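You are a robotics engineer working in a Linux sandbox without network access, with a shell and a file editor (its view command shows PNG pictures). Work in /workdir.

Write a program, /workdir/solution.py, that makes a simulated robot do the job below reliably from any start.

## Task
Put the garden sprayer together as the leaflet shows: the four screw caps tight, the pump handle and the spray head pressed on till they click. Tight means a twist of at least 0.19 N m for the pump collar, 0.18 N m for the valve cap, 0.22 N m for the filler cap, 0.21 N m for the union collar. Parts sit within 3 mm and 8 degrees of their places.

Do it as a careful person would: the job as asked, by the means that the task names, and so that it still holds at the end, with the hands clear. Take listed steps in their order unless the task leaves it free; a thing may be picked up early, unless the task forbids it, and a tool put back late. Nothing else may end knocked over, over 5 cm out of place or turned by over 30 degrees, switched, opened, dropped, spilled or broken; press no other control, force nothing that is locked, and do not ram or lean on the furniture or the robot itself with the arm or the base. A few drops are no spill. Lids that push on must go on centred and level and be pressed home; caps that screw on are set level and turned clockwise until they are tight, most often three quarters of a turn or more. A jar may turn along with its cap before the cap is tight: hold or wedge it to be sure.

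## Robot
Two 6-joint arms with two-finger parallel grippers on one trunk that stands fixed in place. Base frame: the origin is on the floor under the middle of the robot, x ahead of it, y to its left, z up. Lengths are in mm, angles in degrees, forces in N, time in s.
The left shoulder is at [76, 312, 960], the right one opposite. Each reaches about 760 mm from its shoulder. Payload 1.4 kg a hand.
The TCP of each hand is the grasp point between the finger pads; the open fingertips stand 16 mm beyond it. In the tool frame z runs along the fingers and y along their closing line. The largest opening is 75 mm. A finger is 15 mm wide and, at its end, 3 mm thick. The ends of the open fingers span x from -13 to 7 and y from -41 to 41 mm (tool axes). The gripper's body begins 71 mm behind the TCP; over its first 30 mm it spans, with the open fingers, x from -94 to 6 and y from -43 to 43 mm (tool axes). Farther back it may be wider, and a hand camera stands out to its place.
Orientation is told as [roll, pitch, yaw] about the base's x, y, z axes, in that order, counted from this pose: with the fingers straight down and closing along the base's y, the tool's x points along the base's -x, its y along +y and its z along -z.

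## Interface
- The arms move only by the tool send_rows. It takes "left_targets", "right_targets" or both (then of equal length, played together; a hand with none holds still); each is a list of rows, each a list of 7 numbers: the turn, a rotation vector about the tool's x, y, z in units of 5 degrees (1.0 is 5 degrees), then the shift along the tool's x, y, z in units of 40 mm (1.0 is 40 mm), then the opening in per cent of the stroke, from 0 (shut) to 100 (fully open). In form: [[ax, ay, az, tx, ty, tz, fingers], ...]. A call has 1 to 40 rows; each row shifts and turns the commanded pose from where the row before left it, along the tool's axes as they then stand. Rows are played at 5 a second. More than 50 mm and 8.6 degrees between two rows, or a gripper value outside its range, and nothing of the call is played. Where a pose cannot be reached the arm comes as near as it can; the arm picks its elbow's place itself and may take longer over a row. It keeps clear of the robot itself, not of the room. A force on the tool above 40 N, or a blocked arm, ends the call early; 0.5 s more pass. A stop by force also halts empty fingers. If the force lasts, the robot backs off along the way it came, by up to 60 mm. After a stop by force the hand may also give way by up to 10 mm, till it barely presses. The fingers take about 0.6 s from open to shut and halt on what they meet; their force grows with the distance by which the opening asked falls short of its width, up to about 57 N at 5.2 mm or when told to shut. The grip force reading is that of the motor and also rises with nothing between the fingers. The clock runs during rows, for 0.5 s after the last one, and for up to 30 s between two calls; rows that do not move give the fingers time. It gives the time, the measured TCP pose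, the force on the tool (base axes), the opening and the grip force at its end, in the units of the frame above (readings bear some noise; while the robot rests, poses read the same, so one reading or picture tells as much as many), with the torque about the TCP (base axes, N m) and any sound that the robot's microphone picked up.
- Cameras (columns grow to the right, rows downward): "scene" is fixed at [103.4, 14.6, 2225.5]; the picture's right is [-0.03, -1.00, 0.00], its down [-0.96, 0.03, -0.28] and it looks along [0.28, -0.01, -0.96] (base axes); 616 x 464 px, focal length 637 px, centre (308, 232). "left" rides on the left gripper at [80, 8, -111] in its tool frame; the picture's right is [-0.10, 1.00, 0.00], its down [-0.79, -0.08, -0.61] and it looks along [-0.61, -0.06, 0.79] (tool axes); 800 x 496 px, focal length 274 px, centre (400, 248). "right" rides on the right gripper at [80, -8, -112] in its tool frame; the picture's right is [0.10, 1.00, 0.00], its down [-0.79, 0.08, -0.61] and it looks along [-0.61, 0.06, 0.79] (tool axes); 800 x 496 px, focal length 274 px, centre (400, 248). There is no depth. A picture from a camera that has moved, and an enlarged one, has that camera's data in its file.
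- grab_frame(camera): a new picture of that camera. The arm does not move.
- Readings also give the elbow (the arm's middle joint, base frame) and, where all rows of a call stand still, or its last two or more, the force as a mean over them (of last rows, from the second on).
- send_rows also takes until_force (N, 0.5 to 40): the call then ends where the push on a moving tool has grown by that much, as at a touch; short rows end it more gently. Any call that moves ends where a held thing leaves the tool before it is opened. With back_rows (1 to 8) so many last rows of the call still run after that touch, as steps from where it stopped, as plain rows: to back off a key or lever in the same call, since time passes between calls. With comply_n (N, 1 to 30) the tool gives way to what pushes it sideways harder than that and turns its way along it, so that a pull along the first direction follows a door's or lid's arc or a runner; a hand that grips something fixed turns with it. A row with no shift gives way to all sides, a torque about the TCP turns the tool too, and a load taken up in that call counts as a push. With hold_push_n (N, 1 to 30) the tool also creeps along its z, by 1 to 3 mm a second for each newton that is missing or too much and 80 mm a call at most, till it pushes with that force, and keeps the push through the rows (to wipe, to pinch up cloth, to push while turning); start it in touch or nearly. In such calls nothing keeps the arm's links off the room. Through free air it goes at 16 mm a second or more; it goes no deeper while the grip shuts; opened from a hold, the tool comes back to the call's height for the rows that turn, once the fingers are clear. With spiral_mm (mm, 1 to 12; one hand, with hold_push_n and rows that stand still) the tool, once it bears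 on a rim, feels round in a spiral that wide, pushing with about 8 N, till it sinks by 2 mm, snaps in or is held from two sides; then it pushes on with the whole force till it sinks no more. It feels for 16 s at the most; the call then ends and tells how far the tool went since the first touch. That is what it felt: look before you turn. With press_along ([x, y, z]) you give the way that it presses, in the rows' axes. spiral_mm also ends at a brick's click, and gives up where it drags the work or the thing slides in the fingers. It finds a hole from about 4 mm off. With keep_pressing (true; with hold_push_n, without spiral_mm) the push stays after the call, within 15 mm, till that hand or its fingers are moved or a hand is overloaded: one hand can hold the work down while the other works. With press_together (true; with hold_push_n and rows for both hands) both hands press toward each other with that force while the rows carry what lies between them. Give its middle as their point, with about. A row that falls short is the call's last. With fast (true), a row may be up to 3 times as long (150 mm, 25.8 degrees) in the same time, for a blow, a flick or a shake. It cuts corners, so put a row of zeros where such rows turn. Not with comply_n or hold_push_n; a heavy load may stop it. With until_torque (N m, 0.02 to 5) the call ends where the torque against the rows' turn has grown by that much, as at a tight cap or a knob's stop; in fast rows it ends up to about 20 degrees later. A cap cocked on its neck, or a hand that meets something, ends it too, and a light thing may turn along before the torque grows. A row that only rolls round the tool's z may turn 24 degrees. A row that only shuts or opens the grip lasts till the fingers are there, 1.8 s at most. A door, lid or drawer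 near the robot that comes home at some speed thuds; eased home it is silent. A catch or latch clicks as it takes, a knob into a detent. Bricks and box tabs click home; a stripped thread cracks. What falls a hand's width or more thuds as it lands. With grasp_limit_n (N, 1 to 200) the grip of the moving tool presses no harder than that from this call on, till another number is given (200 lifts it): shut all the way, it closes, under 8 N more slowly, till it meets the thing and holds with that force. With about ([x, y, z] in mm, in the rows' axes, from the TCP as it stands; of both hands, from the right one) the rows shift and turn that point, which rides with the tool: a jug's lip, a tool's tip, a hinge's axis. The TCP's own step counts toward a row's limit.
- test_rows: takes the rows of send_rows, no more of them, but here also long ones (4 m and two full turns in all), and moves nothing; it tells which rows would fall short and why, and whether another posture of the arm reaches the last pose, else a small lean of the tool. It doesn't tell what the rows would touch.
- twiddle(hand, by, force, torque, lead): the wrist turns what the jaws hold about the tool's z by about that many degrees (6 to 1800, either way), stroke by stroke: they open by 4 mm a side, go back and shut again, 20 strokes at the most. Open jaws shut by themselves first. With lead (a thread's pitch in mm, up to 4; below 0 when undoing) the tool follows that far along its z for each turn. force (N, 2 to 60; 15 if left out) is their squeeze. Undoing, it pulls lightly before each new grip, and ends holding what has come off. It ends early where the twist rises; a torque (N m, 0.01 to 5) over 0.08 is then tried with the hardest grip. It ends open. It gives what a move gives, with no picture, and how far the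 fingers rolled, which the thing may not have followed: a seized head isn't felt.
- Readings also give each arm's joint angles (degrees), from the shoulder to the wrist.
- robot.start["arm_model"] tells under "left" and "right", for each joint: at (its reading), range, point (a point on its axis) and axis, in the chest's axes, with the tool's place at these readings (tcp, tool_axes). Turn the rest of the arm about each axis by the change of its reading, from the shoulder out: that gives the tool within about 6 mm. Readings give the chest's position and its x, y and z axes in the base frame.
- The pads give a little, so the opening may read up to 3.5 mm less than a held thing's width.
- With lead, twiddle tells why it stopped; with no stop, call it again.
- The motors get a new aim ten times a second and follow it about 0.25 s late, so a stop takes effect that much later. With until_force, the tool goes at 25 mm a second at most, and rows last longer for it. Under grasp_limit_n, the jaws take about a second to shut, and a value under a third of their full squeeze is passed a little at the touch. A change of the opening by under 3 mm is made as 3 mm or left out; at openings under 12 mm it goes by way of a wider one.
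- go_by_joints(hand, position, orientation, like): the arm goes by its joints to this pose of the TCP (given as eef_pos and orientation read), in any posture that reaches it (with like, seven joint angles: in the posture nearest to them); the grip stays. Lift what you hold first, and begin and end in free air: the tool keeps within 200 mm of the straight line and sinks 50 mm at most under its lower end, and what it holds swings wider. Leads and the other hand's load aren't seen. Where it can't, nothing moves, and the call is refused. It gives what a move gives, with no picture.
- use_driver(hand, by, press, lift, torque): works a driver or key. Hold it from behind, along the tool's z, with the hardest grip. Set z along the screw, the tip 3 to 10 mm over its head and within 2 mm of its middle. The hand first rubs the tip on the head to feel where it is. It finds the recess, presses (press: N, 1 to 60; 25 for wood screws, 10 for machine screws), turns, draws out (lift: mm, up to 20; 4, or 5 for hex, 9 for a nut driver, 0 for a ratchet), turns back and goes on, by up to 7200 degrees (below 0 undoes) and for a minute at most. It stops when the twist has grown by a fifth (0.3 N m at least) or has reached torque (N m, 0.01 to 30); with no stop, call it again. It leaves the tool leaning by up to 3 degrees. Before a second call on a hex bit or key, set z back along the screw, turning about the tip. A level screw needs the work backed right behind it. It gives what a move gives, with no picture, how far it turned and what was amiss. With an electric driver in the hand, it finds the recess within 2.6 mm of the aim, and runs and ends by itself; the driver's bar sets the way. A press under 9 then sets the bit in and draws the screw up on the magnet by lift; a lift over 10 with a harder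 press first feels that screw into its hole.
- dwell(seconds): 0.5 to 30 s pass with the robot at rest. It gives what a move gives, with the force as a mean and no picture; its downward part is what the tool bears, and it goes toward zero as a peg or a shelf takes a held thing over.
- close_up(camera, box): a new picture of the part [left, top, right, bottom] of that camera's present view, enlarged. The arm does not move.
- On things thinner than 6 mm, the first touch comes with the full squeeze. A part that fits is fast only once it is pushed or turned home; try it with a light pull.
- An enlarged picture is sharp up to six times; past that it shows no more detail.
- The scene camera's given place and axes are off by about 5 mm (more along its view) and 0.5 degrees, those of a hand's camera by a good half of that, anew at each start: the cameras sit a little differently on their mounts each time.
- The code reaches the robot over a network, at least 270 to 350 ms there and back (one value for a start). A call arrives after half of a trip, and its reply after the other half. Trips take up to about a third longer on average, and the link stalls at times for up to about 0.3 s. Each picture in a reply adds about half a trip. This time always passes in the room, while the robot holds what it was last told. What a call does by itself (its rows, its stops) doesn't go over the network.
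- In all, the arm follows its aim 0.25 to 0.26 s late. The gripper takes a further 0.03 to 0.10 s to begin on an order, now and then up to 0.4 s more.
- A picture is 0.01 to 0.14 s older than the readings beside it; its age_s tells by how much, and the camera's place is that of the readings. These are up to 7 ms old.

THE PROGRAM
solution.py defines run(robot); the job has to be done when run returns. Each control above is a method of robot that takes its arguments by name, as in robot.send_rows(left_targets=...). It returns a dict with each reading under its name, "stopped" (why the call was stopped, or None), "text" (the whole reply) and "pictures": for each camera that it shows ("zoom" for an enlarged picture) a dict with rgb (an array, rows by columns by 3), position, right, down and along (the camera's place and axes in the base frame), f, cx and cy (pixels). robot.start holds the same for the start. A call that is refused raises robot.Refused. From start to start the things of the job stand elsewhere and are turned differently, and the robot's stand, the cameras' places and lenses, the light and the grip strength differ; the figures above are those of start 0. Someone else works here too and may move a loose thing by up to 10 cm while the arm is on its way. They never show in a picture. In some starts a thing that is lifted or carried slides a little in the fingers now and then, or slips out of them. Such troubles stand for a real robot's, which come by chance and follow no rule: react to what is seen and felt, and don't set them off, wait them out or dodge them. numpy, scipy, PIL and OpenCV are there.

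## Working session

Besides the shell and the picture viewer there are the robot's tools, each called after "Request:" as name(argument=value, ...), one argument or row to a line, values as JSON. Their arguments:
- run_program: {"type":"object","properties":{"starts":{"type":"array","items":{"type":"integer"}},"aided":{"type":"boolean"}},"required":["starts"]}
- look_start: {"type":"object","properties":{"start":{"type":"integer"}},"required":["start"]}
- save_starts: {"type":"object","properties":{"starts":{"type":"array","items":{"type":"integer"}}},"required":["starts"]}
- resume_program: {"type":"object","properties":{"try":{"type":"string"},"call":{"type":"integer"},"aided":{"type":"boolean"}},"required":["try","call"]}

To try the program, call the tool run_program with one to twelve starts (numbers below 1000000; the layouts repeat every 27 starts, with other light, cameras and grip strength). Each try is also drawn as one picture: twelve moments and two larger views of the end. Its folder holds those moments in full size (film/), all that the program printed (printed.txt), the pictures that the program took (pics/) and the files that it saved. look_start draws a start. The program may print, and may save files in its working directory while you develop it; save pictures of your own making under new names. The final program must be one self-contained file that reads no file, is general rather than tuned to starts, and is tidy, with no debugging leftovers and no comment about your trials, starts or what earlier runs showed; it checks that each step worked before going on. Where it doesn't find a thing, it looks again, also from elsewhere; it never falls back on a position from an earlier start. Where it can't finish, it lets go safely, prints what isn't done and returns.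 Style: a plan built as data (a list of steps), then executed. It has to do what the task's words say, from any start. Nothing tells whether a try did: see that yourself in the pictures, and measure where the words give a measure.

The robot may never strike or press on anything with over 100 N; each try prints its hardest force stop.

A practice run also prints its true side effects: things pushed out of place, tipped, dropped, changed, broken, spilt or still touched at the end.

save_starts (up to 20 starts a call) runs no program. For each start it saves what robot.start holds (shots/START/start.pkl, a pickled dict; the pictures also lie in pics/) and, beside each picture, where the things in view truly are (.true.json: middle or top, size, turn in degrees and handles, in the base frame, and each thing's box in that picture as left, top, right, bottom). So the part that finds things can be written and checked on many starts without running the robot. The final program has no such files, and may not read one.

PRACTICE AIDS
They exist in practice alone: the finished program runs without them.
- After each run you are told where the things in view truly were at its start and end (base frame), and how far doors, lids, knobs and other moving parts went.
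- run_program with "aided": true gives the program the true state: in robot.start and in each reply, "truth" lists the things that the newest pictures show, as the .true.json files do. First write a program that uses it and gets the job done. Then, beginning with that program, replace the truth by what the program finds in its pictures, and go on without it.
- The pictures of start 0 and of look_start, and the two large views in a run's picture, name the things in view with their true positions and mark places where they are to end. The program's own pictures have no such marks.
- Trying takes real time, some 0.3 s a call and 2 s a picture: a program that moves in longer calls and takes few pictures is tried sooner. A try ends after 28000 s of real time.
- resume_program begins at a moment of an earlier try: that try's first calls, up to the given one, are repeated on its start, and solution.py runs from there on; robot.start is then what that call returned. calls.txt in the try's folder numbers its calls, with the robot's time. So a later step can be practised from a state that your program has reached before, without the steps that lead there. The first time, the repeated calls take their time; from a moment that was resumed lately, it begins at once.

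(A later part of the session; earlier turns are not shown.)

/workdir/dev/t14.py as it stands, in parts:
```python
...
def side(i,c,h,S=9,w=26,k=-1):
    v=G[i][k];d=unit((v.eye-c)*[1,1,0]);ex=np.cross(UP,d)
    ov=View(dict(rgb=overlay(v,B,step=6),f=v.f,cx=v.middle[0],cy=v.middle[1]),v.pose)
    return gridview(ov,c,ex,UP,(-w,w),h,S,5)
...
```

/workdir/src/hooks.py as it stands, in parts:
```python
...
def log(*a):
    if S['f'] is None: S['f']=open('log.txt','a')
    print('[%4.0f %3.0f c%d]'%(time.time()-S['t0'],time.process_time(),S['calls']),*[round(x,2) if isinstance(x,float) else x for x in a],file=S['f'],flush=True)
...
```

Request:
run_program(
  starts=[54,58,59,64,71,72,73,75,76,77,78,80],
  aided=true,
)

```text
start 54: the program crashed; ended at 49 s after 43 calls; force stops 0; side effects: none; picture: runs/010_start54/film.png
truly, at the start (base frame, mm): neck seal middle [575.0, 109.0, 768.0], turned 79.0 degrees; pump barrel middle [739.0, 223.0, 808.0], turned 123.0 degrees; piston rod middle [660.0, 162.0, 832.0], turned -90.0 degrees; guide bush middle [502.0, 232.0, 770.0], turned 33.0 degrees; valve pin middle [418.0, 203.0, 786.0], turned 91.0 degrees; valve spring middle [450.0, 159.0, 772.0], turned 0.0 degrees; filler sieve middle [485.0, -95.0, 783.0], turned -20.0 degrees; dip tube middle [660.0, -223.0, 811.0], turned -90.0 degrees; brass riser middle [482.0, -204.0, 793.0], turned 161.0 degrees; pump collar middle [588.0, 219.0, 783.0], turned 137.0 degrees; pump handle middle [416.0, 310.0, 768.0], turned -24.0 degrees; valve cap middle [497.0, 161.0, 775.0], turned 3.0 degrees; filler cap middle [390.0, -270.0, 774.0], turned 97.0 degrees; union collar middle [396.0, -9.0, 778.0], turned 110.0 degrees; spray head middle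 [574.0, -357.0, 768.0], turned 132.0 degrees; green tube middle [481.0, -634.0, 754.0]
truly, at the end (base frame, mm): neck seal middle [575.0, 109.0, 768.0], turned 79.0 degrees; pump barrel middle [739.0, 223.0, 808.0], turned 123.0 degrees; piston rod middle [660.0, 162.0, 832.0], turned -90.0 degrees; guide bush middle [502.0, 232.0, 770.0], turned 33.0 degrees; valve pin middle [418.0, 203.0, 786.0], turned 91.0 degrees; valve spring middle [450.0, 159.0, 772.0], turned 0.0 degrees; filler sieve middle [485.0, -95.0, 783.0], turned -20.0 degrees; dip tube middle [660.0, -223.0, 811.0], turned -90.0 degrees; brass riser middle [482.0, -204.0, 793.0], turned 161.0 degrees; pump collar middle [588.0, 219.0, 783.0], turned 137.0 degrees; pump handle middle [416.0, 310.0, 768.0], turned -24.0 degrees; valve cap middle [497.0, 161.0, 775.0], turned 3.0 degrees; filler cap middle [390.0, -270.0, 774.0], turned 97.0 degrees; union collar middle [396.0, -9.0, 778.0], turned 110.0 degrees; spray head middle [574.0, -357.0, 768.0], turned 132.0 degrees; sprayer tank middle [600.0, -33.0, 809.0], turned -90.0 degrees
  return _methods._mean(a, axis=axis, dtype=dtype,
  ret = um.true_divide(
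Traceback (most recent call last):
  File "solution.py", line 17, in run
    c.calibrate(a)
    ~~~~~~~~~~~^^^
  File "/workdir/src/h_cell.py", line 238, in calibrate
    raise Trouble(f"the {arm.side} hand's camera doesn't find the bench")
g_arm.Trouble: the left hand's camera doesn't find the bench

start 58: the program ran to its end; ended at 120 s after 78 calls; force stops 0; side effects: none; picture: runs/010_start58/film.png
truly, at the start (base frame, mm): neck seal middle [434.0, 192.0, 766.0], turned 82.0 degrees; pump barrel middle [544.0, 30.0, 808.0], turned 101.0 degrees; piston rod middle [610.0, 62.0, 832.0], turned -90.0 degrees; guide bush middle [367.0, -79.0, 770.0], turned -63.0 degrees; valve pin middle [367.0, -29.0, 786.0], turned -15.0 degrees; valve spring middle [392.0, 13.0, 772.0], turned 10.0 degrees; filler sieve middle [374.0, -238.0, 783.0], turned -114.0 degrees; dip tube middle [610.0, -323.0, 811.0], turned -90.0 degrees; brass riser middle [555.0, -284.0, 793.0], turned -98.0 degrees; pump collar middle [525.0, 132.0, 783.0], turned -90.0 degrees; pump handle middle [359.0, 72.0, 777.0], turned -54.0 degrees; valve cap middle [350.0, 136.0, 775.0], turned 92.0 degrees; filler cap middle [348.0, -296.0, 774.0], turned 91.0 degrees; union collar middle [436.0, -294.0, 778.0], turned 75.0 degrees; spray head middle [465.0, -451.0, 770.0], turned 111.0 degrees; sprayer tank middle [550.0, -133.0, 809.0], turned -90.0 degrees
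truly, at the end (base frame, mm): neck seal middle [434.0, 192.0, 766.0], turned 82.0 degrees; pump barrel middle [544.0, 30.0, 808.0], turned 101.0 degrees; piston rod middle [610.0, 62.0, 832.0], turned -90.0 degrees; guide bush middle [367.0, -79.0, 770.0], turned -63.0 degrees; valve pin middle [367.0, -29.0, 786.0], turned -15.0 degrees; valve spring middle [392.0, 13.0, 772.0], turned 10.0 degrees; filler sieve middle [374.0, -238.0, 783.0], turned -114.0 degrees; dip tube middle [610.0, -323.0, 811.0], turned -90.0 degrees; brass riser middle [555.0, -284.0, 793.0], turned -98.0 degrees; pump collar middle [525.0, 132.0, 783.0], turned -90.0 degrees; pump handle middle [359.0, 72.0, 777.0], turned -54.0 degrees; valve cap middle [350.0, 136.0, 775.0], turned 92.0 degrees; filler cap middle [348.0, -296.0, 774.0], turned 91.0 degrees; union collar middle [436.0, -294.0, 778.0], turned 75.0 degrees; spray head middle [465.0, -451.0, 770.0], turned 111.0 degrees; sprayer tank middle [550.0, -133.0, 809.0], turned -90.0 degrees

start 59: the program ran to its end; ended at 129 s after 88 calls; force stops 0; side effects: none; picture: runs/010_start59/film.png
truly, at the start (base frame, mm): neck seal middle [350.0, 226.0, 768.0], turned -20.0 degrees; pump barrel middle [619.0, 334.0, 769.0], turned 170.0 degrees; piston rod middle [610.0, 162.0, 832.0], turned -90.0 degrees; guide bush middle [688.0, 229.0, 770.0], turned 161.0 degrees; valve pin middle [376.0, 6.0, 786.0], turned 15.0 degrees; valve spring middle [397.0, 185.0, 772.0], turned 108.0 degrees; filler sieve middle [353.0, -112.0, 783.0], turned -105.0 degrees; dip tube middle [610.0, -223.0, 811.0], turned -90.0 degrees; brass riser middle [591.0, -406.0, 758.0], turned -174.0 degrees; pump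 collar middle [502.0, 136.0, 783.0], turned 14.0 degrees; pump handle middle [442.0, 263.0, 777.0], turned -130.0 degrees; valve cap middle [449.0, 35.0, 775.0], turned 176.0 degrees; filler cap middle [556.0, -247.0, 774.0], turned 31.0 degrees; union collar middle [409.0, -124.0, 778.0], turned -150.0 degrees; spray head middle [415.0, -290.0, 773.0], turned 141.0 degrees; green tube middle [431.0, -634.0, 754.0]
truly, at the end (base frame, mm): neck seal middle [350.0, 226.0, 768.0], turned -20.0 degrees; pump barrel middle [619.0, 334.0, 769.0], turned 170.0 degrees; piston rod middle [610.0, 162.0, 832.0], turned -90.0 degrees; guide bush middle [688.0, 229.0, 770.0], turned 161.0 degrees; valve pin middle [376.0, 6.0, 786.0], turned 15.0 degrees; valve spring middle [397.0, 185.0, 772.0], turned 108.0 degrees; filler sieve middle [353.0, -112.0, 783.0], turned -105.0 degrees; dip tube middle [610.0, -223.0, 811.0], turned -90.0 degrees; brass riser middle [591.0, -406.0, 758.0], turned -174.0 degrees; pump collar middle [502.0, 136.0, 783.0], turned 14.0 degrees; pump handle middle [442.0, 263.0, 777.0], turned -130.0 degrees; valve cap middle [449.0, 35.0, 775.0], turned 176.0 degrees; filler cap middle [556.0, -247.0, 774.0], turned 31.0 degrees; union collar middle [409.0, -124.0, 778.0], turned -150.0 degrees; spray head middle [415.0, -290.0, 773.0], turned 141.0 degrees; sprayer tank middle [550.0, -33.0, 809.0], turned -90.0 degrees

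start 64: the program ran to its end; ended at 132 s after 86 calls; force stops 0; side effects: none; picture: runs/010_start64/film.png
truly, at the start (base frame, mm): neck seal middle [279.0, 81.0, 766.0], turned -97.0 degrees; pump barrel middle [622.0, 331.0, 808.0], turned -157.0 degrees; piston rod middle [560.0, 212.0, 832.0], turned -90.0 degrees; guide bush middle [403.0, 162.0, 770.0], turned -100.0 degrees; valve pin middle [485.0, 150.0, 786.0], turned -140.0 degrees; valve spring middle [278.0, 249.0, 760.0], turned 68.0 degrees; filler sieve middle [469.0, -203.0, 783.0], turned -118.0 degrees; dip tube middle [560.0, -173.0, 811.0], turned -90.0 degrees; brass riser middle [444.0, -284.0, 793.0], turned 73.0 degrees; pump collar middle [383.0, 350.0, 780.0], turned -167.0 degrees; pump handle middle [360.0, 270.0, 777.0], turned -7.0 degrees; valve cap middle [345.0, 192.0, 775.0], turned -90.0 degrees; filler cap middle [357.0, -267.0, 774.0], turned 89.0 degrees; union collar middle [453.0, -123.0, 778.0], turned 131.0 degrees; spray head middle [530.0, -312.0, 769.0], turned 167.0 degrees; sprayer tank middle [500.0, 17.0, 809.0], turned -90.0 degrees
truly, at the end (base frame, mm): neck seal middle [279.0, 81.0, 766.0], turned -97.0 degrees; pump barrel middle [622.0, 331.0, 808.0], turned -157.0 degrees; piston rod middle [560.0, 212.0, 832.0], turned -90.0 degrees; guide bush middle [403.0, 162.0, 770.0], turned -100.0 degrees; valve pin middle [485.0, 150.0, 786.0], turned -140.0 degrees; valve spring middle [278.0, 249.0, 760.0], turned 68.0 degrees; filler sieve middle [469.0, -203.0, 783.0], turned -118.0 degrees; dip tube middle [560.0, -173.0, 811.0], turned -90.0 degrees; brass riser middle [444.0, -284.0, 793.0], turned 73.0 degrees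; pump collar middle [383.0, 350.0, 780.0], turned -167.0 degrees; pump handle middle [360.0, 270.0, 777.0], turned -7.0 degrees; valve cap middle [345.0, 192.0, 775.0], turned -90.0 degrees; filler cap middle [357.0, -267.0, 774.0], turned 89.0 degrees; union collar middle [453.0, -123.0, 778.0], turned 131.0 degrees; spray head middle [530.0, -312.0, 769.0], turned 167.0 degrees; sprayer tank middle [500.0, 17.0, 809.0], turned -90.0 degrees

start 71: the program ran to its end; ended at 131 s after 91 calls; force stops 0; side effects: none; picture: runs/010_start71/film.png
truly, at the start (base frame, mm): neck seal middle [446.0, 72.0, 768.0], turned -153.0 degrees; pump barrel middle [587.0, 290.0, 770.0], turned 2.0 degrees; piston rod middle [560.0, 112.0, 832.0], turned -90.0 degrees; guide bush middle [331.0, 211.0, 770.0], turned -141.0 degrees; valve pin middle [393.0, 5.0, 786.0], turned 111.0 degrees; valve spring middle [278.0, -95.0, 760.0], turned -40.0 degrees; filler sieve middle [322.0, -88.0, 783.0], turned 67.0 degrees; dip tube middle [560.0, -273.0, 811.0], turned -90.0 degrees; brass riser middle [608.0, -388.0, 793.0], turned 176.0 degrees; pump collar middle [417.0, 250.0, 780.0], turned 33.0 degrees; pump handle middle [311.0, 147.0, 777.0], turned 82.0 degrees; valve cap middle [291.0, -16.0, 775.0], turned -17.0 degrees; filler cap middle [434.0, -311.0, 774.0], turned 101.0 degrees; union collar middle [301.0, -186.0, 778.0], turned -77.0 degrees; spray head middle [326.0, -336.0, 773.0], turned -46.0 degrees; sprayer tank middle [500.0, -83.0, 809.0], turned -90.0 degrees
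truly, at the end (base frame, mm): neck seal middle [446.0, 72.0, 768.0], turned -153.0 degrees; pump barrel middle [587.0, 290.0, 770.0], turned 2.0 degrees; piston rod middle [560.0, 112.0, 832.0], turned -90.0 degrees; guide bush middle [331.0, 211.0, 770.0], turned -141.0 degrees; valve pin middle [393.0, 5.0, 786.0], turned 111.0 degrees; valve spring middle [278.0, -95.0, 760.0], turned -40.0 degrees; filler sieve middle [322.0, -88.0, 783.0], turned 67.0 degrees; dip tube middle [560.0, -273.0, 811.0], turned -90.0 degrees; brass riser middle [608.0, -388.0, 793.0], turned 176.0 degrees; pump collar middle [417.0, 250.0, 780.0], turned 33.0 degrees; pump handle middle [311.0, 147.0, 777.0], turned 82.0 degrees; valve cap middle [291.0, -16.0, 775.0], turned -17.0 degrees; filler cap middle [434.0, -311.0, 774.0], turned 101.0 degrees; union collar middle [301.0, -186.0, 778.0], turned -77.0 degrees; spray head middle [326.0, -336.0, 773.0], turned -46.0 degrees; sprayer tank middle [500.0, -83.0, 809.0], turned -90.0 degrees

start 72: the program ran to its end; ended at 130 s after 91 calls; force stops 0; side effects: none; picture: runs/010_start72/film.png
truly, at the start (base frame, mm): neck seal middle [392.0, 92.0, 768.0], turned -82.0 degrees; pump barrel middle [660.0, 282.0, 808.0], turned -90.0 degrees; piston rod middle [660.0, 212.0, 832.0], turned -90.0 degrees; guide bush middle [544.0, 163.0, 770.0], turned 146.0 degrees; valve pin middle [594.0, 153.0, 786.0], turned 107.0 degrees; valve spring middle [654.0, 344.0, 761.0], turned -65.0 degrees; filler sieve middle [395.0, -233.0, 783.0], turned 92.0 degrees; dip tube middle [660.0, -173.0, 811.0], turned -90.0 degrees; brass riser middle [494.0, -215.0, 793.0], turned -101.0 degrees; pump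 collar middle [527.0, 350.0, 780.0], turned 39.0 degrees; pump handle middle [393.0, 204.0, 777.0], turned 178.0 degrees; valve cap middle [439.0, 276.0, 775.0], turned -147.0 degrees; filler cap middle [415.0, -78.0, 774.0], turned -164.0 degrees; union collar middle [604.0, -160.0, 778.0], turned 54.0 degrees; spray head middle [559.0, -303.0, 768.0], turned -50.0 degrees; green tube middle [481.0, -584.0, 754.0]
truly, at the end (base frame, mm): neck seal middle [392.0, 92.0, 768.0], turned -82.0 degrees; pump barrel middle [660.0, 282.0, 808.0], turned -90.0 degrees; piston rod middle [660.0, 212.0, 832.0], turned -90.0 degrees; guide bush middle [544.0, 163.0, 770.0], turned 146.0 degrees; valve pin middle [594.0, 153.0, 786.0], turned 107.0 degrees; valve spring middle [654.0, 344.0, 761.0], turned -65.0 degrees; filler sieve middle [395.0, -233.0, 783.0], turned 92.0 degrees; dip tube middle [660.0, -173.0, 811.0], turned -90.0 degrees; pump collar middle [527.0, 350.0, 780.0], turned 39.0 degrees; pump handle middle [393.0, 204.0, 777.0], turned 178.0 degrees; valve cap middle [439.0, 276.0, 775.0], turned -147.0 degrees; filler cap middle [415.0, -78.0, 774.0], turned -164.0 degrees; union collar middle [604.0, -160.0, 778.0], turned 54.0 degrees; spray head middle [559.0, -303.0, 768.0], turned -50.0 degrees; sprayer tank middle [600.0, 17.0, 809.0], turned -90.0 degrees; garden sprayer board middle [645.0, 17.0, 773.0], turned -90.0 degrees

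start 73: the program ran to its end; ended at 127 s after 88 calls; force stops 0; side effects: none; picture: runs/010_start73/film.png
truly, at the start (base frame, mm): neck seal middle [465.0, 47.0, 768.0], turned -90.0 degrees; pump barrel middle [677.0, 169.0, 808.0], turned 144.0 degrees; piston rod middle [610.0, 62.0, 832.0], turned -90.0 degrees; guide bush middle [347.0, 141.0, 770.0], turned 121.0 degrees; valve pin middle [380.0, -92.0, 786.0], turned 177.0 degrees; valve spring middle [448.0, -30.0, 772.0], turned -153.0 degrees; filler sieve middle [451.0, -282.0, 783.0], turned -41.0 degrees; dip tube middle [610.0, -323.0, 811.0], turned -90.0 degrees; brass riser middle [534.0, -319.0, 793.0], turned 131.0 degrees; pump collar middle [525.0, 132.0, 783.0], turned -90.0 degrees; pump handle middle [426.0, 257.0, 765.0], turned -45.0 degrees; valve cap middle [553.0, 21.0, 775.0], turned -4.0 degrees; filler cap middle [413.0, -345.0, 774.0], turned 89.0 degrees; union collar middle [339.0, -366.0, 778.0], turned -25.0 degrees; spray head middle [514.0, -398.0, 773.0], turned -31.0 degrees; sprayer tank middle [550.0, -133.0, 809.0], turned -90.0 degrees
truly, at the end (base frame, mm): neck seal middle [465.0, 47.0, 768.0], turned -90.0 degrees; pump barrel middle [677.0, 169.0, 808.0], turned 144.0 degrees; piston rod middle [610.0, 62.0, 832.0], turned -90.0 degrees; guide bush middle [347.0, 141.0, 770.0], turned 121.0 degrees; valve pin middle [380.0, -92.0, 786.0], turned 177.0 degrees; valve spring middle [448.0, -30.0, 772.0], turned -153.0 degrees; filler sieve middle [451.0, -282.0, 783.0], turned -41.0 degrees; dip tube middle [610.0, -323.0, 811.0], turned -90.0 degrees; brass riser middle [534.0, -319.0, 793.0], turned 131.0 degrees;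 pump collar middle [525.0, 132.0, 783.0], turned -90.0 degrees; pump handle middle [426.0, 257.0, 765.0], turned -45.0 degrees; valve cap middle [553.0, 21.0, 775.0], turned -4.0 degrees; filler cap middle [413.0, -345.0, 774.0], turned 89.0 degrees; union collar middle [339.0, -366.0, 778.0], turned -25.0 degrees; spray head middle [514.0, -398.0, 773.0], turned -31.0 degrees; sprayer tank middle [550.0, -133.0, 809.0], turned -90.0 degrees

start 75: the program ran to its end; ended at 134 s after 82 calls; force stops 0; side effects: none; picture: runs/010_start75/film.png
truly, at the start (base frame, mm): neck seal middle [346.0, 149.0, 768.0], turned -86.0 degrees; pump barrel middle [642.0, 236.0, 770.0], turned 178.0 degrees; piston rod middle [610.0, 62.0, 832.0], turned -90.0 degrees; guide bush middle [443.0, 182.0, 770.0], turned -44.0 degrees; valve pin middle [534.0, -5.0, 786.0], turned 11.0 degrees; valve spring middle [403.0, 51.0, 772.0], turned -24.0 degrees; filler sieve middle [384.0, -153.0, 783.0], turned 168.0 degrees; dip tube middle [610.0, -323.0, 811.0], turned -90.0 degrees; brass riser middle [440.0, -395.0, 793.0], turned 152.0 degrees; pump collar middle [506.0, 89.0, 783.0], turned -121.0 degrees; pump handle middle [353.0, -80.0, 777.0], turned -163.0 degrees; valve cap middle [346.0, 38.0, 775.0], turned 43.0 degrees; filler cap middle [375.0, -224.0, 774.0], turned 127.0 degrees; union collar middle [446.0, -121.0, 778.0], turned 114.0 degrees; spray head middle [536.0, -466.0, 767.0], turned 147.0 degrees; green tube middle [431.0, -734.0, 754.0]
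truly, at the end (base frame, mm): neck seal middle [346.0, 149.0, 768.0], turned -86.0 degrees; pump barrel middle [642.0, 236.0, 770.0], turned 178.0 degrees; piston rod middle [610.0, 62.0, 832.0], turned -90.0 degrees; guide bush middle [443.0, 182.0, 770.0], turned -44.0 degrees; valve pin middle [534.0, -5.0, 786.0], turned 11.0 degrees; valve spring middle [403.0, 51.0, 772.0], turned -24.0 degrees; filler sieve middle [384.0, -153.0, 783.0], turned 168.0 degrees; dip tube middle [610.0, -323.0, 811.0], turned -90.0 degrees; brass riser middle [440.0, -395.0, 793.0], turned 152.0 degrees; pump collar middle [506.0, 89.0, 783.0], turned -121.0 degrees; pump handle middle [353.0, -80.0, 777.0], turned -163.0 degrees; valve cap middle [346.0, 38.0, 775.0], turned 43.0 degrees; filler cap middle [375.0, -224.0, 774.0], turned 127.0 degrees; union collar middle [446.0, -121.0, 778.0], turned 114.0 degrees; spray head middle [536.0, -466.0, 767.0], turned 147.0 degrees; sprayer tank middle [550.0, -133.0, 809.0], turned -90.0 degrees

start 76: the program ran to its end; ended at 130 s after 101 calls; force stops 0; side effects: none; picture: runs/010_start76/film.png
truly, at the start (base frame, mm): neck seal middle [379.0, 147.0, 768.0], turned 159.0 degrees; pump barrel middle [709.0, 133.0, 808.0], turned -55.0 degrees; piston rod middle [610.0, 62.0, 832.0], turned -90.0 degrees; guide bush middle [557.0, 22.0, 770.0], turned 134.0 degrees; valve pin middle [479.0, 71.0, 786.0], turned 23.0 degrees; valve spring middle [327.0, 113.0, 760.0], turned -89.0 degrees; filler sieve middle [372.0, -401.0, 783.0], turned 146.0 degrees; dip tube middle [610.0, -323.0, 811.0], turned -90.0 degrees; brass riser middle [559.0, -287.0, 793.0], turned -33.0 degrees; pump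 collar middle [368.0, -94.0, 783.0], turned 66.0 degrees; pump handle middle [440.0, 132.0, 777.0], turned -90.0 degrees; valve cap middle [380.0, 36.0, 775.0], turned 33.0 degrees; filler cap middle [360.0, -214.0, 774.0], turned -144.0 degrees; union collar middle [451.0, -322.0, 778.0], turned -26.0 degrees; spray head middle [478.0, -387.0, 773.0], turned 16.0 degrees; green tube middle [431.0, -734.0, 754.0]
truly, at the end (base frame, mm): neck seal middle [379.0, 147.0, 768.0], turned 159.0 degrees; pump barrel middle [709.0, 133.0, 808.0], turned -55.0 degrees; piston rod middle [610.0, 62.0, 832.0], turned -90.0 degrees; guide bush middle [557.0, 22.0, 770.0], turned 134.0 degrees; valve pin middle [479.0, 71.0, 786.0], turned 23.0 degrees; valve spring middle [327.0, 113.0, 760.0], turned -89.0 degrees; filler sieve middle [372.0, -401.0, 783.0], turned 146.0 degrees; dip tube middle [610.0, -323.0, 811.0], turned -90.0 degrees; brass riser middle [559.0, -287.0, 793.0], turned -33.0 degrees; pump collar middle [368.0, -94.0, 783.0], turned 66.0 degrees; pump handle middle [440.0, 132.0, 777.0], turned -90.0 degrees; valve cap middle [380.0, 36.0, 775.0], turned 33.0 degrees; filler cap middle [360.0, -214.0, 774.0], turned -144.0 degrees; union collar middle [451.0, -322.0, 778.0], turned -26.0 degrees; spray head middle [478.0, -387.0, 773.0], turned 16.0 degrees; sprayer tank middle [550.0, -133.0, 809.0], turned -90.0 degrees

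start 77: the program crashed; ended at 74 s after 58 calls; force stops 0; side effects: none; picture: runs/010_start77/film.png
truly, at the start (base frame, mm): neck seal middle [289.0, 202.0, 768.0], turned -76.0 degrees; pump barrel middle [608.0, 298.0, 808.0], turned 22.0 degrees; piston rod middle [560.0, 212.0, 832.0], turned -90.0 degrees; guide bush middle [531.0, 158.0, 770.0], turned 175.0 degrees; valve pin middle [390.0, 248.0, 786.0], turned 153.0 degrees; valve spring middle [278.0, 97.0, 760.0], turned -167.0 degrees; filler sieve middle [306.0, -103.0, 783.0], turned 4.0 degrees; dip tube middle [560.0, -173.0, 811.0], turned -90.0 degrees; brass riser middle [555.0, -360.0, 758.0], turned 153.0 degrees; pump collar middle [477.0, 321.0, 783.0], turned -19.0 degrees; pump handle middle [341.0, 280.0, 777.0], turned 99.0 degrees; valve cap middle [386.0, 58.0, 775.0], turned -115.0 degrees; filler cap middle [424.0, -297.0, 774.0], turned -19.0 degrees; union collar middle [401.0, -238.0, 778.0], turned -177.0 degrees; spray head middle [613.0, -324.0, 767.0], turned -23.0 degrees; green tube middle [381.0, -584.0, 754.0]
truly, at the end (base frame, mm): neck seal middle [289.0, 202.0, 768.0], turned -76.0 degrees; pump barrel middle [608.0, 298.0, 808.0], turned 22.0 degrees; piston rod middle [560.0, 212.0, 832.0], turned -90.0 degrees; guide bush middle [531.0, 158.0, 770.0], turned 175.0 degrees; valve pin middle [390.0, 248.0, 786.0], turned 153.0 degrees; valve spring middle [278.0, 97.0, 760.0], turned -167.0 degrees; filler sieve middle [306.0, -103.0, 783.0], turned 4.0 degrees; dip tube middle [560.0, -173.0, 811.0], turned -90.0 degrees; brass riser middle [555.0, -360.0, 758.0], turned 153.0 degrees; pump collar middle [477.0, 321.0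, 783.0], turned -19.0 degrees; pump handle middle [341.0, 280.0, 777.0], turned 99.0 degrees; valve cap middle [386.0, 58.0, 775.0], turned -115.0 degrees; filler cap middle [424.0, -297.0, 774.0], turned -19.0 degrees; union collar middle [401.0, -238.0, 778.0], turned -177.0 degrees; spray head middle [613.0, -324.0, 767.0], turned -23.0 degrees; sprayer tank middle [500.0, 17.0, 809.0], turned -90.0 degrees
  return _methods._mean(a, axis=axis, dtype=dtype,
  ret = um.true_divide(
Traceback (most recent call last):
  File "solution.py", line 17, in run
    c.calibrate(a)
    ~~~~~~~~~~~^^^
  File "/workdir/src/h_cell.py", line 238, in calibrate
    raise Trouble(f"the {arm.side} hand's camera doesn't find the bench")
g_arm.Trouble: the right hand's camera doesn't find the bench

start 78: the program ran to its end; ended at 164 s after 115 calls; force stops 0; side effects: none; picture: runs/010_start78/film.png
truly, at the start (base frame, mm): neck seal middle [512.0, 164.0, 768.0], turned -63.0 degrees; pump barrel middle [656.0, 295.0, 808.0], turned 113.0 degrees; piston rod middle [610.0, 212.0, 832.0], turned -90.0 degrees; guide bush middle [359.0, 73.0, 770.0], turned -149.0 degrees; valve pin middle [525.0, 380.0, 755.0], turned 30.0 degrees; valve spring middle [358.0, 130.0, 772.0], turned -19.0 degrees; filler sieve middle [547.0, -194.0, 783.0], turned 173.0 degrees; dip tube middle [610.0, -173.0, 811.0], turned -90.0 degrees; brass riser middle [459.0, -178.0, 793.0], turned 120.0 degrees; pump collar middle [493.0, 261.0, 783.0], turned 61.0 degrees; pump handle middle [382.0, 268.0, 777.0], turned -70.0 degrees; valve cap middle [347.0, 175.0, 775.0], turned 168.0 degrees; filler cap middle [402.0, -5.0, 774.0], turned -142.0 degrees; union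 collar middle [499.0, -128.0, 778.0], turned 86.0 degrees; spray head middle [550.0, -304.0, 767.0], turned 58.0 degrees; green tube middle [431.0, -584.0, 754.0]
truly, at the end (base frame, mm): neck seal middle [512.0, 164.0, 768.0], turned -63.0 degrees; pump barrel middle [656.0, 295.0, 808.0], turned 113.0 degrees; piston rod middle [610.0, 212.0, 832.0], turned -90.0 degrees; guide bush middle [359.0, 73.0, 770.0], turned -149.0 degrees; valve pin middle [525.0, 380.0, 755.0], turned 30.0 degrees; valve spring middle [358.0, 130.0, 772.0], turned -19.0 degrees; filler sieve middle [547.0, -194.0, 783.0], turned 173.0 degrees; dip tube middle [610.0, -173.0, 811.0], turned -90.0 degrees; brass riser middle [459.0, -178.0, 793.0], turned 120.0 degrees; pump collar middle [493.0, 261.0, 783.0], turned 61.0 degrees; pump handle middle [382.0, 268.0, 777.0], turned -70.0 degrees; valve cap middle [347.0, 175.0, 775.0], turned 168.0 degrees; filler cap middle [402.0, -5.0, 774.0], turned -142.0 degrees; union collar middle [499.0, -128.0, 778.0], turned 86.0 degrees; spray head middle [550.0, -304.0, 767.0], turned 58.0 degrees; sprayer tank middle [550.0, 17.0, 809.0], turned -90.0 degrees

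start 80: the program crashed; ended at 38 s after 41 calls; force stops 0; side effects: none; picture: runs/010_start80/film.png
truly, at the start (base frame, mm): neck seal middle [415.0, 197.0, 768.0], turned -90.0 degrees; pump barrel middle [626.0, 318.0, 808.0], turned 133.0 degrees; piston rod middle [560.0, 212.0, 832.0], turned -90.0 degrees; guide bush middle [511.0, 220.0, 770.0], turned 178.0 degrees; valve pin middle [304.0, 183.0, 786.0], turned -10.0 degrees; valve spring middle [293.0, 257.0, 772.0], turned -79.0 degrees; filler sieve middle [391.0, 1.0, 783.0], turned 36.0 degrees; dip tube middle [560.0, -173.0, 811.0], turned -90.0 degrees; brass riser middle [407.0, -177.0, 793.0], turned 149.0 degrees; pump collar middle [458.0, 300.0, 783.0], turned -104.0 degrees; pump handle middle [362.0, 280.0, 777.0], turned -74.0 degrees; valve cap middle [319.0, 370.0, 765.0], turned 7.0 degrees; filler cap middle [334.0, -213.0, 774.0], turned -15.0 degrees; union collar middle [496.0, -132.0, 778.0], turned -41.0 degrees; spray head middle [485.0, -236.0, 773.0], turned 127.0 degrees; sprayer tank middle [500.0, 17.0, 809.0], turned -90.0 degrees
truly, at the end (base frame, mm): neck seal middle [415.0, 197.0, 768.0], turned -90.0 degrees; pump barrel middle [626.0, 318.0, 808.0], turned 133.0 degrees; piston rod middle [560.0, 212.0, 832.0], turned -90.0 degrees; guide bush middle [511.0, 220.0, 770.0], turned 178.0 degrees; valve pin middle [304.0, 183.0, 786.0], turned -10.0 degrees; valve spring middle [293.0, 257.0, 772.0], turned -79.0 degrees; filler sieve middle [391.0, 1.0, 783.0], turned 36.0 degrees; dip tube middle [560.0, -173.0, 811.0], turned -90.0 degrees; brass riser middle [407.0, -177.0, 793.0], turned 149.0 degrees; pump collar middle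 [458.0, 300.0, 783.0], turned -104.0 degrees; pump handle middle [362.0, 280.0, 777.0], turned -74.0 degrees; valve cap middle [319.0, 370.0, 765.0], turned 7.0 degrees; filler cap middle [334.0, -213.0, 774.0], turned -15.0 degrees; union collar middle [496.0, -132.0, 778.0], turned -41.0 degrees; spray head middle [485.0, -236.0, 773.0], turned 127.0 degrees; sprayer tank middle [500.0, 17.0, 809.0], turned -90.0 degrees
Traceback (most recent call last):
  File "solution.py", line 17, in run
    c.calibrate(a)
    ~~~~~~~~~~~^^^
  File "/workdir/src/h_cell.py", line 222, in calibrate
    self.travel(arm, self.viewpoint(arm, middle, cost, room), room - 5, STROKE)
    ~~~~~~~~~~~^^^^^^^^^^^^^^^^^^^^^^^^^^^^^^^^^^^^^^^^^^^^^^^^^^^^^^^^^^^^^^^^
  File "/workdir/src/h_cell.py", line 150, in travel
    raise Trouble(f"the {arm.side} arm doesn't get where it should")
g_arm.Trouble: the left arm doesn't get where it should
```

```bash
cd /workdir; for s in 54 77 80 78 76; do echo == $s; grep -v travel runs/010_start$s/log.txt | cut -c1-170 | head -24; done; grep travel runs/010_start80/log.txt | head -20
```

```text
== 54
[  38   7 c26] fingers (0.9889705882352942, 272) [ 1.16 -3.18 -8.03]
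[  40   7 c27] calibrate left (0.12969924812030076, 532) [36.15  6.7 ]
[  43   7 c29] calibrate left (0.11497326203208556, 374) [24.44  5.79]
[  45   8 c31] calibrate left (0.09541284403669725, 545) [21.3   6.59]
[  47   8 c33] calibrate left (0.0, 0) [22.95  6.91]
[  49   8 c35] calibrate left (0.0, 0) [18.88  6.56]
[  51   8 c37] calibrate left (0.0, 0) [23.17  6.3 ]
[  54   9 c39] calibrate left (0.0, 0) [23.08  7.06]
[  56   9 c41] calibrate left (0.0945273631840796, 402) [29.01  6.81]
[  59   9 c43] calibrate left (0.11007462686567164, 536) [22.48  5.74]
== 77
[  45   7 c32] fingers (0.9889705882352942, 272) [-4.25 -1.68  2.54]
[  47   7 c33] calibrate left (0.7760942760942761, 594) [9.69 2.6 ]
[  50   8 c35] calibrate left (0.7757296466973886, 651) [2.77 0.4 ]
[  54   9 c37] calibrate left (0.7777777777777778, 630) [1.43 0.41]
[  60   9 c39] calibrate left (0.7993079584775087, 578) [2.06 0.4 ]
[  60   9 c39] [-0.24  0.67  0.76  0.56  1.44  1.32  9.83 -5.78  4.42 -0.31  2.33  4.64 -0.16  0.08 -0.18]
[  63   9 c41] fingers (0.9742647058823529, 272) [ 4.84  2.35 -5.76]
[  65  10 c42] calibrate right (0.10032362459546926, 618) [22.09  9.08]
[  68  10 c44] calibrate right (0.13527397260273974, 584) [35.08  6.46]
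[  70  10 c46] calibrate right (0.07366482504604052, 543) [22.9   9.74]
[  73  11 c48] calibrate right (0.10647181628392484, 479) [21.33  8.2 ]
[  75  11 c50] calibrate right (0.11842105263157894, 456) [22.03  9.02]
[  77  12 c52] calibrate right (0.10267857142857142, 448) [24.03  8.5 ]
[  80  12 c54] calibrate right (0.09482758620689655, 464) [19.64  9.24]
[  82  12 c56] calibrate right (0.0, 0) [30.37  8.  ]
[  85  13 c58] calibrate right (0.11885245901639344, 488) [34.29  6.54]
== 80
[  51   7 c37] fingers (0.9963235294117647, 272) [ 2.2  -1.61  2.68]
[  53   8 c38] calibrate left (0.7692307692307693, 611) [8.94 4.04]
== 78
[  36   1 c37] fingers (0.9889705882352942, 272) [ 4.19 -0.99 -3.03]
[  38   2 c38] calibrate left (0.7789317507418397, 674) [6.15 2.36]
[  45   2 c40] calibrate left (0.76103500761035, 657) [1.44 0.32]
[  49   3 c42] calibrate left (0.0, 0) [2.17 0.29]
[  52   4 c44] calibrate left (0.0, 0) [1.94 0.18]
[  54   4 c46] calibrate left (0.0, 0) [2.32 0.24]
[  59   5 c48] calibrate left (0.7758913412563667, 589) [1.59 0.29]
[  63   6 c50] calibrate left (0.8297872340425532, 470) [0.71 0.21]
[  63   6 c50] [ -0.08  -0.14   0.53  -2.49  -0.41   2.49 -12.3    4.07   0.77  -0.71  -1.17  -4.35  -0.09   0.25  -0.03]
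[  67   6 c52] fingers (0.9816176470588235, 272) [ 2.75  2.82 -0.66]
[  69   6 c53] calibrate right (0.0, 0) [9.26 3.33]
[  72   7 c55] calibrate right (0.0, 0) [9.2 3.7]
[  75   8 c57] calibrate right (0.0, 0) [10.59  4.11]
[  78   9 c59] calibrate right (0.0, 0) [8.53 4.02]
[  81   9 c61] calibrate right (0.7867647058823529, 680) [5.21 3.03]
[  84  10 c63] calibrate right (0.7492625368731564, 678) [1.29 0.32]
[  89  11 c65] calibrate right (0.7927272727272727, 550) [0.75 0.12]
[  94  12 c67] calibrate right (0.7486910994764397, 573) [1.13 0.27]
[  94  12 c67] [-0.12  0.12  0.36  0.58  0.05  2.53 -1.17  1.93  1.16  1.93 -1.03 -1.45  0.07 -0.22  0.11]
== 76
[  29   1 c37] fingers (0.9963235294117647, 272) [ 1.9  -0.82 -2.24]
[  31   2 c38] calibrate left (0.740916271721959, 633) [20.7   4.51]
[  35   3 c40] calibrate left (0.800705467372134, 567) [3.03 0.63]
[  39   3 c42] calibrate left (0.8141993957703928, 662) [1.13 0.36]
[  42   4 c44] calibrate left (0.803448275862069, 580) [0.85 0.22]
[  42   4 c44] [ 0.67 -0.18  0.05  1.57 -1.63  4.75 -2.51  4.19 -4.58 -0.12  0.04 -2.66 -0.48  0.17 -0.25]
[  45   4 c46] fingers (0.9889705882352942, 272) [-0.62 -1.22  3.08]
[  47   5 c47] calibrate right (0.7635542168674698, 664) [13.37  2.07]
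[  50   5 c49] calibrate right (0.8257575757575758, 528) [2.19 0.43]
[  55   6 c51] calibrate right (0.7785016286644951, 614) [1.18 0.67]
[  59   7 c53] calibrate right (0.8137472283813747, 451) [1.4 0.1]
[  59   7 c53] [  0.53   0.47  -0.46  -1.47  -1.56   1.91 -14.62   5.82   1.32  -2.57  -1.11   2.74   0.    -0.51   0.21]
[  49   7 c36] travel left 1 10 [1.98 0.41] None
[  55   8 c39] travel left 2 18 [25.83  1.79] None
[  56   8 c40] travel left 1 3 [25.26  2.09] None
[  57   8 c41] travel left 1 3 [25.26  2.09] None
```

```bash
cd /workdir; cat > dev/pl.py <<'E'
import sys,pickle,glob; sys.path.insert(0,'/workdir/src')
from k_skill import *
import hooks
for d in sorted(glob.glob('/workdir/runs/010_*')):
    D=pickle.load(open(d+'/data.pkl','rb'))
    for side in('left','right'):
        P=[p for p in D['play'] if p[0]==side]
        if not P: continue
        m=np.array([p[2] for p in P]);t=np.array([p[3] for p in P]);l=np.array([p[1] for p in P])
        out=[]
        for j in range(6):
            s=np.sign(np.diff(m[:,j]));k=abs(np.diff(m[:,j]))>.3
            A=np.c_[s,s*0+1][k];out.append(-np.linalg.lstsq(A,(t-m)[1:,j][k],rcond=None)[0][0])
        print(d[-2:],side[0],np.array(out),(t-l).std(0))
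    print('   ',[l.split(']',1)[1].strip() for l in open(d+'/log.txt') if '] [' in l and 'travel' not in l])
E
python dev/pl.py
```

```text
    []
58 l [0.04 0.08 0.08 0.04 0.12 0.07] [0.11 0.06 0.08 0.08 0.07 0.03]
58 r [ 0.14  0.09 -0.02 -0.02  0.07  0.03] [0.04 0.04 0.06 0.07 0.06 0.03]
    ['[ 0.31  0.15  0.18 -0.46 -0.09 -0.76 -9.39 -0.57  0.65 -4.4   1.03  0.34 -0.19  0.04 -0.06]', '[-0.26  0.17  0.32  1.28  1.05  3.42  1.06 -2.1   0.55 -0.23 -0.56  5.05 -0.12 -0.3   0.2 ]']
59 l [0.08 0.08 0.03 0.07 0.1  0.08] [0.08 0.05 0.08 0.11 0.07 0.04]
59 r [ 0.11  0.02 -0.02 -0.02  0.05  0.03] [0.05 0.05 0.07 0.08 0.05 0.06]
    ['[ 0.43  0.38  0.41  0.86 -0.91  0.14 -3.94 12.01  1.09 -2.04 -0.77 -1.41  0.03 -0.02 -0.25]', '[ -0.32  -0.23   0.39  -1.93   1.24  -2.1  -13.88  11.01   1.05   0.83  -1.64  -1.36  -0.05  -0.3    0.07]']
64 l [0.11 0.05 0.02 0.03 0.12 0.04] [0.05 0.04 0.06 0.06 0.06 0.03]
64 r [0.12 0.05 0.08 0.04 0.09 0.03] [0.03 0.05 0.08 0.06 0.07 0.03]
    ['[ 0.44  0.46  0.65  1.11 -0.45 -0.93  3.45  0.8   1.82 -1.33  1.39  3.36 -0.19  0.2  -0.13]', '[  0.34  -0.1    0.09  -2.6   -1.83  -2.02 -13.57   3.31   0.93   0.39   0.11  -2.46  -0.22  -0.22   0.08]']
71 l [0.13 0.07 0.   0.04 0.06 0.05] [0.03 0.04 0.07 0.06 0.04 0.03]
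71 r [ 0.11  0.06  0.04 -0.02  0.07  0.03] [0.06 0.03 0.04 0.08 0.05 0.04]
    ['[ 0.54  0.23 -0.1   2.22 -0.95  1.06  4.44 -4.67 -1.82  1.31 -0.38 -3.96 -0.06  0.36 -0.22]', '[-0.5  -0.29  0.3   3.99  1.57 -2.27 14.01 -4.81 -3.92  1.96  1.18 -3.63 -0.11 -0.    0.16]']
72 l [ 0.15  0.07 -0.03  0.06  0.09  0.06] [0.04 0.05 0.08 0.08 0.05 0.05]
72 r [ 0.13  0.06 -0.    0.02  0.06  0.02] [0.06 0.05 0.07 0.07 0.05 0.03]
    ['[ -0.21   0.43  -1.03  -3.57   0.84  -1.76 -15.23  -6.19  -1.31   2.47   2.35  -2.31   0.05   0.2   -0.4 ]', '[-0.6   0.12  0.31 -1.72  1.31  2.75 -1.   -7.99  1.95  2.92  0.25 -0.17 -0.09  0.13  0.2 ]']
73 l [0.1  0.09 0.01 0.02 0.09 0.07] [0.06 0.06 0.04 0.04 0.05 0.03]
73 r [ 0.17  0.05  0.05 -0.01  0.02  0.02] [0.04 0.02 0.05 0.05 0.06 0.08]
    ['[ -0.04   0.07   0.74   1.34   1.23   2.6    3.55 -11.88  -0.66   0.97   1.09  -4.37  -0.25   0.32  -0.23]', '[ 0.29  0.19  0.37 -1.92 -1.46 -1.94 -9.52 -6.16  3.36  0.87  2.04 -1.21 -0.04 -0.23  0.14]']
75 l [ 0.08  0.05  0.02 -0.01  0.04  0.06] [0.08 0.03 0.09 0.06 0.04 0.04]
75 r [0.08 0.06 0.02 0.01 0.08 0.05] [0.07 0.04 0.03 0.06 0.03 0.04]
    ['[-0.17  0.49  0.42  0.92  0.79 -0.96  5.57  5.9   1.65 -1.62 -0.23  0.09 -0.17  0.18 -0.08]', '[ 0.31 -0.19  0.31 -2.57 -1.65  0.76 -7.6   6.76  1.3  -1.81 -2.53  1.11 -0.27 -0.36  0.28]']
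76 l [ 0.13  0.06 -0.05 -0.01  0.06  0.04] [0.03 0.04 0.14 0.11 0.03 0.02]
76 r [ 0.13  0.08  0.04 -0.02  0.06  0.02] [0.02 0.04 0.06 0.05 0.05 0.03]
    ['[ 0.67 -0.18  0.05  1.57 -1.63  4.75 -2.51  4.19 -4.58 -0.12  0.04 -2.66 -0.48  0.17 -0.25]', '[  0.53   0.47  -0.46  -1.47  -1.56   1.91 -14.62   5.82   1.32  -2.57  -1.11   2.74   0.    -0.51   0.21]']
    ['[-0.24  0.67  0.76  0.56  1.44  1.32  9.83 -5.78  4.42 -0.31  2.33  4.64 -0.16  0.08 -0.18]']
78 l [0.13 0.06 0.04 0.03 0.1  0.08] [0.02 0.03 0.06 0.05 0.05 0.03]
78 r [ 0.12  0.05 -0.01  0.    0.07  0.02] [0.06 0.05 0.04 0.03 0.04 0.05]
    ['[ -0.08  -0.14   0.53  -2.49  -0.41   2.49 -12.3    4.07   0.77  -0.71  -1.17  -4.35  -0.09   0.25  -0.03]', '[-0.12  0.12  0.36  0.58  0.05  2.53 -1.17  1.93  1.16  1.93 -1.03 -1.45  0.07 -0.22  0.11]']
    []
```

```bash
cd /workdir; tail -5 runs/010_start80/calls.txt; ls runs/010_start80/film runs/010_start80/pics | tr '\n' ' '; python - <<'E'
from PIL import Image
im=Image.open('/workdir/runs/010_start80/film.png');print(im.size)
E
```

```text
37 29.3 s close_up
38 29.9 s close_up
39 35.6 s send_rows
40 36.8 s send_rows
41 37.9 s send_rows
runs/010_start80/film: 00_0s.png 01_7s.png 02_7s.png 03_12s.png 04_18s.png 05_18s.png 06_23s.png 07_23s.png 08_29s.png 09_36s.png 10_36s.png 11_38s.png  runs/010_start80/pics: 000_left.json 000_left.png 000_right.json 000_right.png 000_scene.json 000_scene.png 001_zoom.json 001_zoom.png 003_zoom.json 003_zoom.png 004_zoom.json 004_zoom.png 005_zoom.json 005_zoom.png 006_zoom.json 006_zoom.png 007_zoom.json 007_zoom.png 008_zoom.json 008_zoom.png 009_zoom.json 009_zoom.png 010_zoom.json 010_zoom.png 011_zoom.json 011_zoom.png 012_zoom.json 012_zoom.png 014_zoom.json 014_zoom.png 015_zoom.json 015_zoom.png 016_zoom.json 016_zoom.png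 017_zoom.json 017_zoom.png 018_zoom.json 018_zoom.png 019_zoom.json 019_zoom.png 020_zoom.json 020_zoom.png 021_zoom.json 021_zoom.png 022_zoom.json 022_zoom.png 023_zoom.json 023_zoom.png 025_zoom.json 025_zoom.png 026_zoom.json 026_zoom.png 027_zoom.json 027_zoom.png 028_zoom.json 028_zoom.png 029_zoom.json 029_zoom.png 030_zoom.json 030_zoom.png 031_zoom.json 031_zoom.png 032_zoom.json 032_zoom.png 033_zoom.json 033_zoom.png 035_zoom.json 035_zoom.png 036_zoom.json 036_zoom.png 037_zoom.json 037_zoom.png 038_zoom.json 038_zoom.png 039_zoom.json 039_zoom.png 042_zoom.json 042_zoom.png 043_zoom.json 043_zoom.png (1280, 1000)
```

View /workdir/runs/010_start80/film.png

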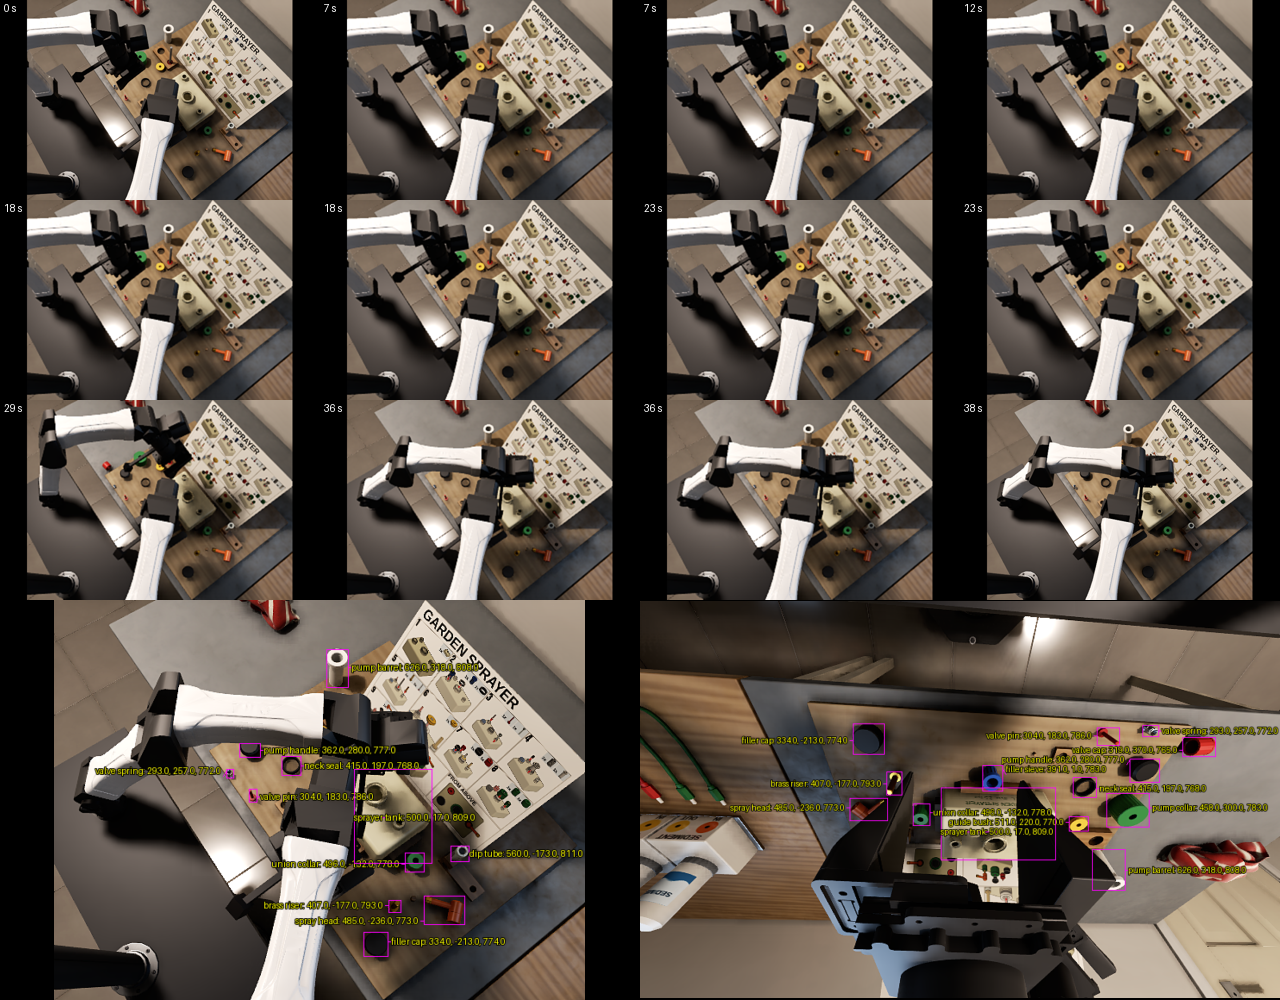

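```bash
cd /workdir; df -h . | tail -1; du -sh runs; cat > dev/mos.py <<'E'
import sys,pickle,glob; sys.path.insert(0,'/workdir/src')
from k_skill import *
import hooks
def mosaic(D):
    t=D['tiles'];b=np.array([x[0] for x in t]);lo=b[:,:2].min(0);hi=b[:,2:].max(0);p=D['start']['pictures']['scene'];Z=5
    im=np.zeros(((hi-lo)[1]*Z,(hi-lo)[0]*Z,3),'u1')
    for bb,q in t:
        k=Z*p['f']/q['f'];o=(np.array([p['cx'],p['cy']])-lo)*Z-k*np.array([q['cx'],q['cy']])
        M=np.array([[k,0,o[0]+.5*k-.5],[0,k,o[1]+.5*k-.5]])
        cv2.warpAffine(q['rgb'],M,im.shape[1::-1],im,cv2.INTER_LINEAR,cv2.BORDER_TRANSPARENT)
    return dict(p,rgb=im,f=p['f']*Z,cx=(p['cx']-lo[0])*Z,cy=(p['cy']-lo[1])*Z)
if __name__=='__main__':
  for d in sorted(glob.glob('/workdir/runs/010_*')):
    D=pickle.load(open(d+'/data.pkl','rb'));m=mosaic(D);print(d,len(D['tiles']),m['rgb'].shape,D['tiles'][0][1]['rgb'].shape,D['tiles'][0][1]['f'],D['start']['left_eef_pos'],D['start']['right_eef_pos'])
    cv2.imwrite('/tmp/m%s.png'%d[-2:],m['rgb'][...,::-1])
E
python dev/mos.py
```

```text
/dev/vda        252G  3.2G   78G   4% /
1.3G	runs
/workdir/runs/010_start54 24 (1765, 2445, 3) (464, 616, 3) 3180.2 [250.7, 468.7, 1012.1] [266.4, -448.8, 1012.3]
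/workdir/runs/010_start58 12 (1670, 1835, 3) (464, 616, 3) 3180.2 [270.0, 53.4, 1013.2] [281.7, -183.2, 1013.2]
/workdir/runs/010_start59 20 (2305, 2445, 3) (464, 616, 3) 2589.9 [247.5, 471.6, 1011.2] [270.7, -447.1, 1012.4]
/workdir/runs/010_start64 20 (2030, 2445, 3) (464, 616, 3) 3180.2 [307.4, 130.0, 1013.5] [268.5, -449.7, 1011.4]
/workdir/runs/010_start71 25 (2305, 2760, 3) (464, 616, 3) 3040.4 [291.8, 162.1, 1013.2] [308.8, -128.5, 1013.8]
/workdir/runs/010_start72 25 (2305, 3055, 3) (464, 616, 3) 2851.3 [243.0, 481.9, 1012.3] [274.6, -437.8, 1011.6]
/workdir/runs/010_start73 20 (2065, 2280, 3) (464, 616, 3) 3180.2 [281.2, 426.8, 1009.8] [322.2, -231.7, 1012.8]
/workdir/runs/010_start75 16 (1845, 2445, 3) (464, 616, 3) 2220.1 [265.7, 453.5, 1011.2] [253.3, -465.6, 1011.8]
/workdir/runs/010_start76 35 (2320, 2520, 3) (464, 616, 3) 3160.3 [294.3, 405.3, 1012.9] [213.9, -508.7, 1012.4]
/workdir/runs/010_start77 30 (2255, 2565, 3) (464, 616, 3) 2794.0 [323.1, 229.0, 1013.1] [276.9, -435.5, 1011.6]
/workdir/runs/010_start78 35 (2255, 2630, 3) (464, 616, 3) 3180.2 [325.1, 227.3, 1012.9] [274.7, -436.7, 1011.3]
/workdir/runs/010_start80 35 (2275, 2560, 3) (464, 616, 3) 2789.2 [287.7, 174.6, 1012.6] [266.5, -63.9, 1013.2]
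```

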